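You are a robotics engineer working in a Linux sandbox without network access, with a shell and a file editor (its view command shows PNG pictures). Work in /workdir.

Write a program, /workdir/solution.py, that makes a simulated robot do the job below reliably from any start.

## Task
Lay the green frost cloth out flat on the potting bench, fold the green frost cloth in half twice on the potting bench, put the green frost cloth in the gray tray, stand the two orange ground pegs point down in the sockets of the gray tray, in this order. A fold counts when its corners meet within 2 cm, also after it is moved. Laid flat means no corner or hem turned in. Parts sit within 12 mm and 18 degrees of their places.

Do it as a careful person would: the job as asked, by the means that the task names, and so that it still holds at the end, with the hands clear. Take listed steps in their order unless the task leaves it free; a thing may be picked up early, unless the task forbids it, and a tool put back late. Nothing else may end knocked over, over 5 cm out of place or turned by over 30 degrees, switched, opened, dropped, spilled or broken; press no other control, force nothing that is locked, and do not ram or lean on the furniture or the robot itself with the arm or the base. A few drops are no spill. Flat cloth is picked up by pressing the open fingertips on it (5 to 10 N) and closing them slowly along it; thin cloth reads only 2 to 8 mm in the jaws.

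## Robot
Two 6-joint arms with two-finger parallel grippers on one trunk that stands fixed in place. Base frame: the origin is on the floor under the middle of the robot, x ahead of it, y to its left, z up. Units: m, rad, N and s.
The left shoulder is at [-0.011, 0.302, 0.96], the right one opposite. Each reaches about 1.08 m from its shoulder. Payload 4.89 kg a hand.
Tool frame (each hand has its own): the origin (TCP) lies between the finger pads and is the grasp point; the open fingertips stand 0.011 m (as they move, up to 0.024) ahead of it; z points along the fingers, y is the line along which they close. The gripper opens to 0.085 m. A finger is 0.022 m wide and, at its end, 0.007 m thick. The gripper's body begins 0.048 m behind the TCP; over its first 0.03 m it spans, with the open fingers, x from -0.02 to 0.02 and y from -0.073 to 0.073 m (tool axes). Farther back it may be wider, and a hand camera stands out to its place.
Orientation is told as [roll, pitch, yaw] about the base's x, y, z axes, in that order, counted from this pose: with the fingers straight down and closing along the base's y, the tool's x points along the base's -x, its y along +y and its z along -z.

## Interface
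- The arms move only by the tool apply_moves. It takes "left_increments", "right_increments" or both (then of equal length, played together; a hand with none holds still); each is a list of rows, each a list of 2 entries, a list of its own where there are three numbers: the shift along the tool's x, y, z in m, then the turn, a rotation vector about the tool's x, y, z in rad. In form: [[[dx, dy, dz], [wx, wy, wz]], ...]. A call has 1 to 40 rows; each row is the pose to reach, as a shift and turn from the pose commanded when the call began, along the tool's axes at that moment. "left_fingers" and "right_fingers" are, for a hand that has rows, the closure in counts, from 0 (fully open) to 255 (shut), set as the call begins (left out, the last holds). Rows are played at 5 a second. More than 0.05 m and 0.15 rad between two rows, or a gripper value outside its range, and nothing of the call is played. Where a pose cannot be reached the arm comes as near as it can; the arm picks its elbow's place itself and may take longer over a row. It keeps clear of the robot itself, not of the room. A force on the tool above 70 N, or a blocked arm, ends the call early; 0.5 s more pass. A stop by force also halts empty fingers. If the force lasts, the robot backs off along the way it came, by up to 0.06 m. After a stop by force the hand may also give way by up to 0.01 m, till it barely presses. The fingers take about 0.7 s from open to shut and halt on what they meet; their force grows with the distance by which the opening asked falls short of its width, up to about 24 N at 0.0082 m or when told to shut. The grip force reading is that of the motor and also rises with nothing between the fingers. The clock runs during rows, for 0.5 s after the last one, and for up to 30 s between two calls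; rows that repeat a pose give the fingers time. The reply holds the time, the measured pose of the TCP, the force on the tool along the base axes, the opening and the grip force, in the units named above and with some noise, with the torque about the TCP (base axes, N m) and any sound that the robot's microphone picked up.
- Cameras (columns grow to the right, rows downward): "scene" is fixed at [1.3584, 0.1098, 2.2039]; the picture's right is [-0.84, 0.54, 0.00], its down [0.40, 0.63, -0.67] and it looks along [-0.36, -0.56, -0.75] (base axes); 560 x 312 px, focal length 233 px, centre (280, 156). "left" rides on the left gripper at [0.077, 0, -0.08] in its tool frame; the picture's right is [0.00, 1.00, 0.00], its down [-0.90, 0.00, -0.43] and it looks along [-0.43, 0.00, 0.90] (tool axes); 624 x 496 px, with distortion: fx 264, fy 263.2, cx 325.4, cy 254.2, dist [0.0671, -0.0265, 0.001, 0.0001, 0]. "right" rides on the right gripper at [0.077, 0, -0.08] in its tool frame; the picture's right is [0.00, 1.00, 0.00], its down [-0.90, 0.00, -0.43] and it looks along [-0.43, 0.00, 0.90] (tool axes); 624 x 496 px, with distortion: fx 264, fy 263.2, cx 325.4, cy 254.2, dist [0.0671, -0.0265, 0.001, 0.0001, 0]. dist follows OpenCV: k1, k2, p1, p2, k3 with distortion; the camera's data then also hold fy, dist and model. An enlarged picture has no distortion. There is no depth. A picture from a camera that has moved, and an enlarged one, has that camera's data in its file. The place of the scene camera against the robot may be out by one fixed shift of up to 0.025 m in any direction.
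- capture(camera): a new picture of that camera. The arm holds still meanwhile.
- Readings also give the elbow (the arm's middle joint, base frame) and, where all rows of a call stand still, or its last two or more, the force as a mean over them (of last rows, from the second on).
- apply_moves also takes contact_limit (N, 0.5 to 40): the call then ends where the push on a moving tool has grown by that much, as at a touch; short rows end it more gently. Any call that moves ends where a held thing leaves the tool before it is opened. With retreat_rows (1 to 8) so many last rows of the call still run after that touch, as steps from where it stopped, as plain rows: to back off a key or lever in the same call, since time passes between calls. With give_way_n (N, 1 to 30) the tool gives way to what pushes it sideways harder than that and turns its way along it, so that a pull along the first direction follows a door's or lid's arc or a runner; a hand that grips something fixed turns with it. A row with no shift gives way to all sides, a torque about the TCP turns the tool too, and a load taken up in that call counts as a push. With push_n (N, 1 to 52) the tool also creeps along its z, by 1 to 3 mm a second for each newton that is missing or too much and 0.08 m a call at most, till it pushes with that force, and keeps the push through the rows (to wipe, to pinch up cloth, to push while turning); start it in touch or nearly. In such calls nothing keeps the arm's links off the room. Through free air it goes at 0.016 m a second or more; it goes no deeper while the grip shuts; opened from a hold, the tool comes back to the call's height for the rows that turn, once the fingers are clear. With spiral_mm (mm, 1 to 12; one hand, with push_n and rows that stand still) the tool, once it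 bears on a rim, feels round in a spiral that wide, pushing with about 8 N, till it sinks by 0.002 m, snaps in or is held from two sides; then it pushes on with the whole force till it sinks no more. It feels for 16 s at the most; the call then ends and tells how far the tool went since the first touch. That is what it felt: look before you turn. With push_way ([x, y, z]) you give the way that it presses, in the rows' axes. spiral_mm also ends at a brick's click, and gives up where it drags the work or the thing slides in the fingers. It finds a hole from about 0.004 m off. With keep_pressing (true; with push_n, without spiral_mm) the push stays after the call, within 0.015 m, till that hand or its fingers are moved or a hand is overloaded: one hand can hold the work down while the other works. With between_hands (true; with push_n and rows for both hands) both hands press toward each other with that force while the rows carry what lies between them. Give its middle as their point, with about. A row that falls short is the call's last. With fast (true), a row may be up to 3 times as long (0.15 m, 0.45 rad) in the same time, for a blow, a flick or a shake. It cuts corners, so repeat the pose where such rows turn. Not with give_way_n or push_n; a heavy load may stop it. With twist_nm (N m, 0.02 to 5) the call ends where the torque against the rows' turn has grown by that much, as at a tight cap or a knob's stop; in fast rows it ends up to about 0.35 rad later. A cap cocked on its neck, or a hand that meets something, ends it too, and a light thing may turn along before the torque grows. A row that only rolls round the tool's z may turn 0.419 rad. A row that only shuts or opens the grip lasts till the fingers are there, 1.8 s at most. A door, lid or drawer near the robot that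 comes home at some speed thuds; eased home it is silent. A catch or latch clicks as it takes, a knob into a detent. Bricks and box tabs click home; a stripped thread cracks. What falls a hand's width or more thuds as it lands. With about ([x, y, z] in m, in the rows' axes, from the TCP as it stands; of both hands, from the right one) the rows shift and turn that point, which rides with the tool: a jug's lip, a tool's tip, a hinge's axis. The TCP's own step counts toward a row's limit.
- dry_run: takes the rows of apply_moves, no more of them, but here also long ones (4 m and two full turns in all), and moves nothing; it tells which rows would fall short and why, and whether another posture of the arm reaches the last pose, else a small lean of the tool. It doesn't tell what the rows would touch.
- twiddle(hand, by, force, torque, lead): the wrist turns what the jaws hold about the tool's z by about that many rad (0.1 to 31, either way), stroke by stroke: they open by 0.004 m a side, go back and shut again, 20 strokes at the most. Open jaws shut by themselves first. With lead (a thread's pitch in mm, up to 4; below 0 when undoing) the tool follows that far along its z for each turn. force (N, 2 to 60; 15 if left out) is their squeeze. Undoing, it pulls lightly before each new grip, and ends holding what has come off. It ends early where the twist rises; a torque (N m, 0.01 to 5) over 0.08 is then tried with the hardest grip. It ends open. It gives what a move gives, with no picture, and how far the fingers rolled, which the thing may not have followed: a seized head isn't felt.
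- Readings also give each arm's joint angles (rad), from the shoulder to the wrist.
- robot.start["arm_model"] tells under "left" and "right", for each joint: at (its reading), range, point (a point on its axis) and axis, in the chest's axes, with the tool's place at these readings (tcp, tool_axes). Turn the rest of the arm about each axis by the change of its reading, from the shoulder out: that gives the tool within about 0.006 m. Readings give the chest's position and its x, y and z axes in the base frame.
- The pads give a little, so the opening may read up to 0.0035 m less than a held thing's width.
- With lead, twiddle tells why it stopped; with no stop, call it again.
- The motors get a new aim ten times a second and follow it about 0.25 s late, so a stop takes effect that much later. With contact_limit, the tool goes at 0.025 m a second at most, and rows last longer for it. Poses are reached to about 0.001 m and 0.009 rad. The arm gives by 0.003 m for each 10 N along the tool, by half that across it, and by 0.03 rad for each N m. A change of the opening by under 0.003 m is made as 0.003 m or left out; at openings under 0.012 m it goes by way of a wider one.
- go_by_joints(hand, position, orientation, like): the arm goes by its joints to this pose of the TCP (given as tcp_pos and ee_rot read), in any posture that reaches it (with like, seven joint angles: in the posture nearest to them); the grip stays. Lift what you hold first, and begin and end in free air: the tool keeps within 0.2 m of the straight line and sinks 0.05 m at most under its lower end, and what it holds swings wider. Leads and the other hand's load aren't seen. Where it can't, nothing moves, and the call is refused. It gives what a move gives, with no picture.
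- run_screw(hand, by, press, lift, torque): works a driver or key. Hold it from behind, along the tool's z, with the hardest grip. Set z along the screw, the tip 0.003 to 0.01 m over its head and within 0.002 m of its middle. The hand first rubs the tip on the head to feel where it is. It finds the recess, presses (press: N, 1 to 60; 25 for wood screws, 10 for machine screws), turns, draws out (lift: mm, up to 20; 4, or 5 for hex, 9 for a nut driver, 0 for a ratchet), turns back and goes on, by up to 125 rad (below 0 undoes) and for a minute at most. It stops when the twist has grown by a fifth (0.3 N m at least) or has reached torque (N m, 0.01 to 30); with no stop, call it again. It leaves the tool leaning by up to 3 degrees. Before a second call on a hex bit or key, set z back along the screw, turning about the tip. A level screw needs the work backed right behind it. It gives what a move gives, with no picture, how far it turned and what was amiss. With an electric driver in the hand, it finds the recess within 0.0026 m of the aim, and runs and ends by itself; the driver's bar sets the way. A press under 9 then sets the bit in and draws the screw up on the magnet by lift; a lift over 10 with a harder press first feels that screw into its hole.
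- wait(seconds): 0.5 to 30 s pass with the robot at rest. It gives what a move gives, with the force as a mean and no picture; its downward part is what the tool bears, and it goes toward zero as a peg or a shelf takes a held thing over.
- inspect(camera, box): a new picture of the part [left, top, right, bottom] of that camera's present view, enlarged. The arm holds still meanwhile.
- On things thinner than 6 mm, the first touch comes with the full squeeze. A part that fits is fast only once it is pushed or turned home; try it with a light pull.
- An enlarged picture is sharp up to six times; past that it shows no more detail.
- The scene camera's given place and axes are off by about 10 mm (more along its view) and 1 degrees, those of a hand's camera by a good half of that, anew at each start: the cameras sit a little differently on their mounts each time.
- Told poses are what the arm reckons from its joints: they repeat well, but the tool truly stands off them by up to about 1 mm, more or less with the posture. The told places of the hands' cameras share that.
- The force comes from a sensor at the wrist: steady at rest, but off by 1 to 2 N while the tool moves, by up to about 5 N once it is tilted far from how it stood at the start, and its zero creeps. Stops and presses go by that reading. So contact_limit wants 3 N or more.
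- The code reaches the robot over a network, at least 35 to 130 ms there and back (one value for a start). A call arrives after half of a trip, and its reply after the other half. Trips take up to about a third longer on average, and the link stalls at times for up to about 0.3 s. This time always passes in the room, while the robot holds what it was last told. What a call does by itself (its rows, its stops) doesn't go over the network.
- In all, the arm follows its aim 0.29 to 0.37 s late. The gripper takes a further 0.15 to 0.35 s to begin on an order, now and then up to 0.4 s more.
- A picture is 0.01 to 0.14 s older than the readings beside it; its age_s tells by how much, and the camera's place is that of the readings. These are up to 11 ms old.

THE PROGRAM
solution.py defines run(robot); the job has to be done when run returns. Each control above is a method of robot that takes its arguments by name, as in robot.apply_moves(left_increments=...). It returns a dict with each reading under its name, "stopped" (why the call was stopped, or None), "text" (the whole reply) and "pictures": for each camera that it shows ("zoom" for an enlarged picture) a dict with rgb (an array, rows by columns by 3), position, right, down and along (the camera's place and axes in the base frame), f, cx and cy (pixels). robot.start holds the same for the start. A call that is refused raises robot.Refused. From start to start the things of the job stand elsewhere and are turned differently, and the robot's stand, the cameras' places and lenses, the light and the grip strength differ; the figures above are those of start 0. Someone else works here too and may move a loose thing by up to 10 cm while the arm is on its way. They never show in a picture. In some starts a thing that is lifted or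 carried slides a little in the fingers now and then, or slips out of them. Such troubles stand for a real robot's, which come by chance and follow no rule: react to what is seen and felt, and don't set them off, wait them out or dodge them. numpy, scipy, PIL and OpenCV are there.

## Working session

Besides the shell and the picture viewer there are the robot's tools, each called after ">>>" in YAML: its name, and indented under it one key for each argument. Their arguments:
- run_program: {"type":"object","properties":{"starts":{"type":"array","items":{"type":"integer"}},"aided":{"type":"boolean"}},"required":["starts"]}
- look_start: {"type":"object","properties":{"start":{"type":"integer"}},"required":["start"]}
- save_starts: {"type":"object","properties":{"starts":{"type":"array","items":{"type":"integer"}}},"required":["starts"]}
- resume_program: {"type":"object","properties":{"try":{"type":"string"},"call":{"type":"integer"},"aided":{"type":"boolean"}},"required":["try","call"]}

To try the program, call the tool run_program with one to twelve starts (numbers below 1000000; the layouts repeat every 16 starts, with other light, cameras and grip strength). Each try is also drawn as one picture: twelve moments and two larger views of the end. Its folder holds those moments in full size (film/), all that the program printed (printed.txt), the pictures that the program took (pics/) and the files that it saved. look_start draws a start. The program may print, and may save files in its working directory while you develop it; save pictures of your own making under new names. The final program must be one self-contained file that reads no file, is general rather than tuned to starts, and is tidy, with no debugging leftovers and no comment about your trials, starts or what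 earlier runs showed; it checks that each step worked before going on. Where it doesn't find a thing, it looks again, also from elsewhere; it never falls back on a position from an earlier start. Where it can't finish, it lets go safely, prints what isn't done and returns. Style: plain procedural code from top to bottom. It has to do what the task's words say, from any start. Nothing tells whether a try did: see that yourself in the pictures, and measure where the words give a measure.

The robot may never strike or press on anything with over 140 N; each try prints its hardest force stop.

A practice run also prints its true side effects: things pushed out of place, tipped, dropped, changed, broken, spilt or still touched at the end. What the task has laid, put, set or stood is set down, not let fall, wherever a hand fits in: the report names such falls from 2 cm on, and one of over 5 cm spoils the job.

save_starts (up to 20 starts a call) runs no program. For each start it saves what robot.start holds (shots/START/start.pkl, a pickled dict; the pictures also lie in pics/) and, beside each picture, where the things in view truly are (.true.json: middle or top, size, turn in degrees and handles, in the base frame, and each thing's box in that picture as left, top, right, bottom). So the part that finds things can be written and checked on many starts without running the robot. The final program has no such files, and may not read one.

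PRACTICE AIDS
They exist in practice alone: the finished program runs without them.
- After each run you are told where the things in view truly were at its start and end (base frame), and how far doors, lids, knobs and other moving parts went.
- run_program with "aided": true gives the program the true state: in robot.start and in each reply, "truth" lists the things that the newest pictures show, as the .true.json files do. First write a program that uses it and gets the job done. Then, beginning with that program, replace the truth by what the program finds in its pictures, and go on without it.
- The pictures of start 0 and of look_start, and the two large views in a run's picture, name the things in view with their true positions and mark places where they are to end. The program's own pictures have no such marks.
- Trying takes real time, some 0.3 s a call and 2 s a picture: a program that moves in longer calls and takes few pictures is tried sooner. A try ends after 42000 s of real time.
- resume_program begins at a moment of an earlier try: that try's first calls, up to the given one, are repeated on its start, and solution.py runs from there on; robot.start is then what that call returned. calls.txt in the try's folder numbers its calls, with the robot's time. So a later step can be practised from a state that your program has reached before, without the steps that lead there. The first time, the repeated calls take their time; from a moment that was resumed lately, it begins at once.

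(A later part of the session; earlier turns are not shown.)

View /workdir/dev/m.png

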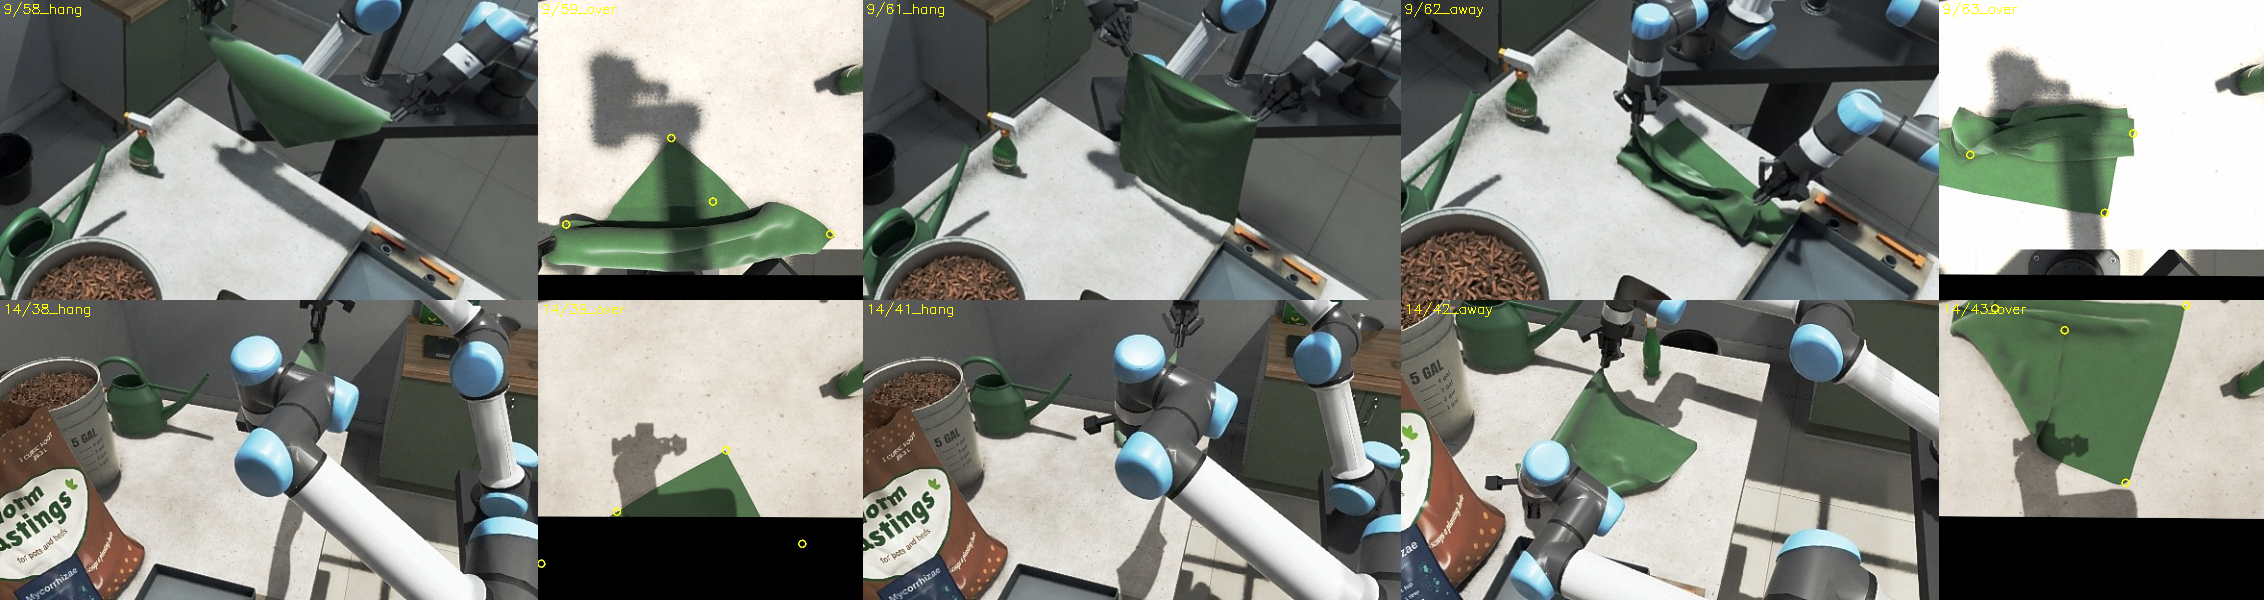

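```bash
cd /workdir; ls dev; wc -l dev/*.py
```

```text
cal
cal.py
core.py
dbg.py
e1.py
e10.py
e2.py
e3.py
e4.py
e5.py
e6.py
e7.py
e8.py
e9.py
exp.txt
flat.py
flat_old.py
fold.py
fold_old.py
geo.py
kin.py
l.sh
left.png
lib0.py
lib1.py
m.png
main.py
mk.sh
mock.py
montage.py
pegs.py
right.png
scene.png
show.py
t1.py
t2.py
t3.py
t4.py
t5.py
t6.py
t7.py
v.sh
x1.py
x10.py
x11.py
x12.py
x13.py
x14.py
x15.py
x16.py
x17.py
x18.py
x19.py
x2.py
x3.py
x4.py
x5.py
x6.py
x7.py
x8.py
x9.py
    56 dev/cal.py
   599 dev/core.py
    77 dev/dbg.py
    23 dev/e1.py
    14 dev/e10.py
    14 dev/e2.py
    23 dev/e3.py
    32 dev/e4.py
    39 dev/e5.py
    24 dev/e6.py
    10 dev/e7.py
    33 dev/e8.py
    13 dev/e9.py
   278 dev/flat.py
   229 dev/flat_old.py
    69 dev/fold.py
    68 dev/fold_old.py
    18 dev/geo.py
    30 dev/kin.py
    78 dev/lib0.py
   158 dev/lib1.py
    20 dev/main.py
    86 dev/mock.py
    17 dev/montage.py
   113 dev/pegs.py
     9 dev/show.py
    16 dev/t1.py
    32 dev/t2.py
    14 dev/t3.py
    15 dev/t4.py
    12 dev/t5.py
    24 dev/t6.py
    16 dev/t7.py
    24 dev/x1.py
     2 dev/x10.py
     2 dev/x11.py
    49 dev/x12.py
    17 dev/x13.py
    12 dev/x14.py
    21 dev/x15.py
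    20 dev/x16.py
    26 dev/x17.py
    34 dev/x18.py
    17 dev/x19.py
    48 dev/x2.py
    28 dev/x3.py
    38 dev/x4.py
    33 dev/x5.py
    18 dev/x6.py
    18 dev/x7.py
    25 dev/x8.py
    14 dev/x9.py
  2705 total
```

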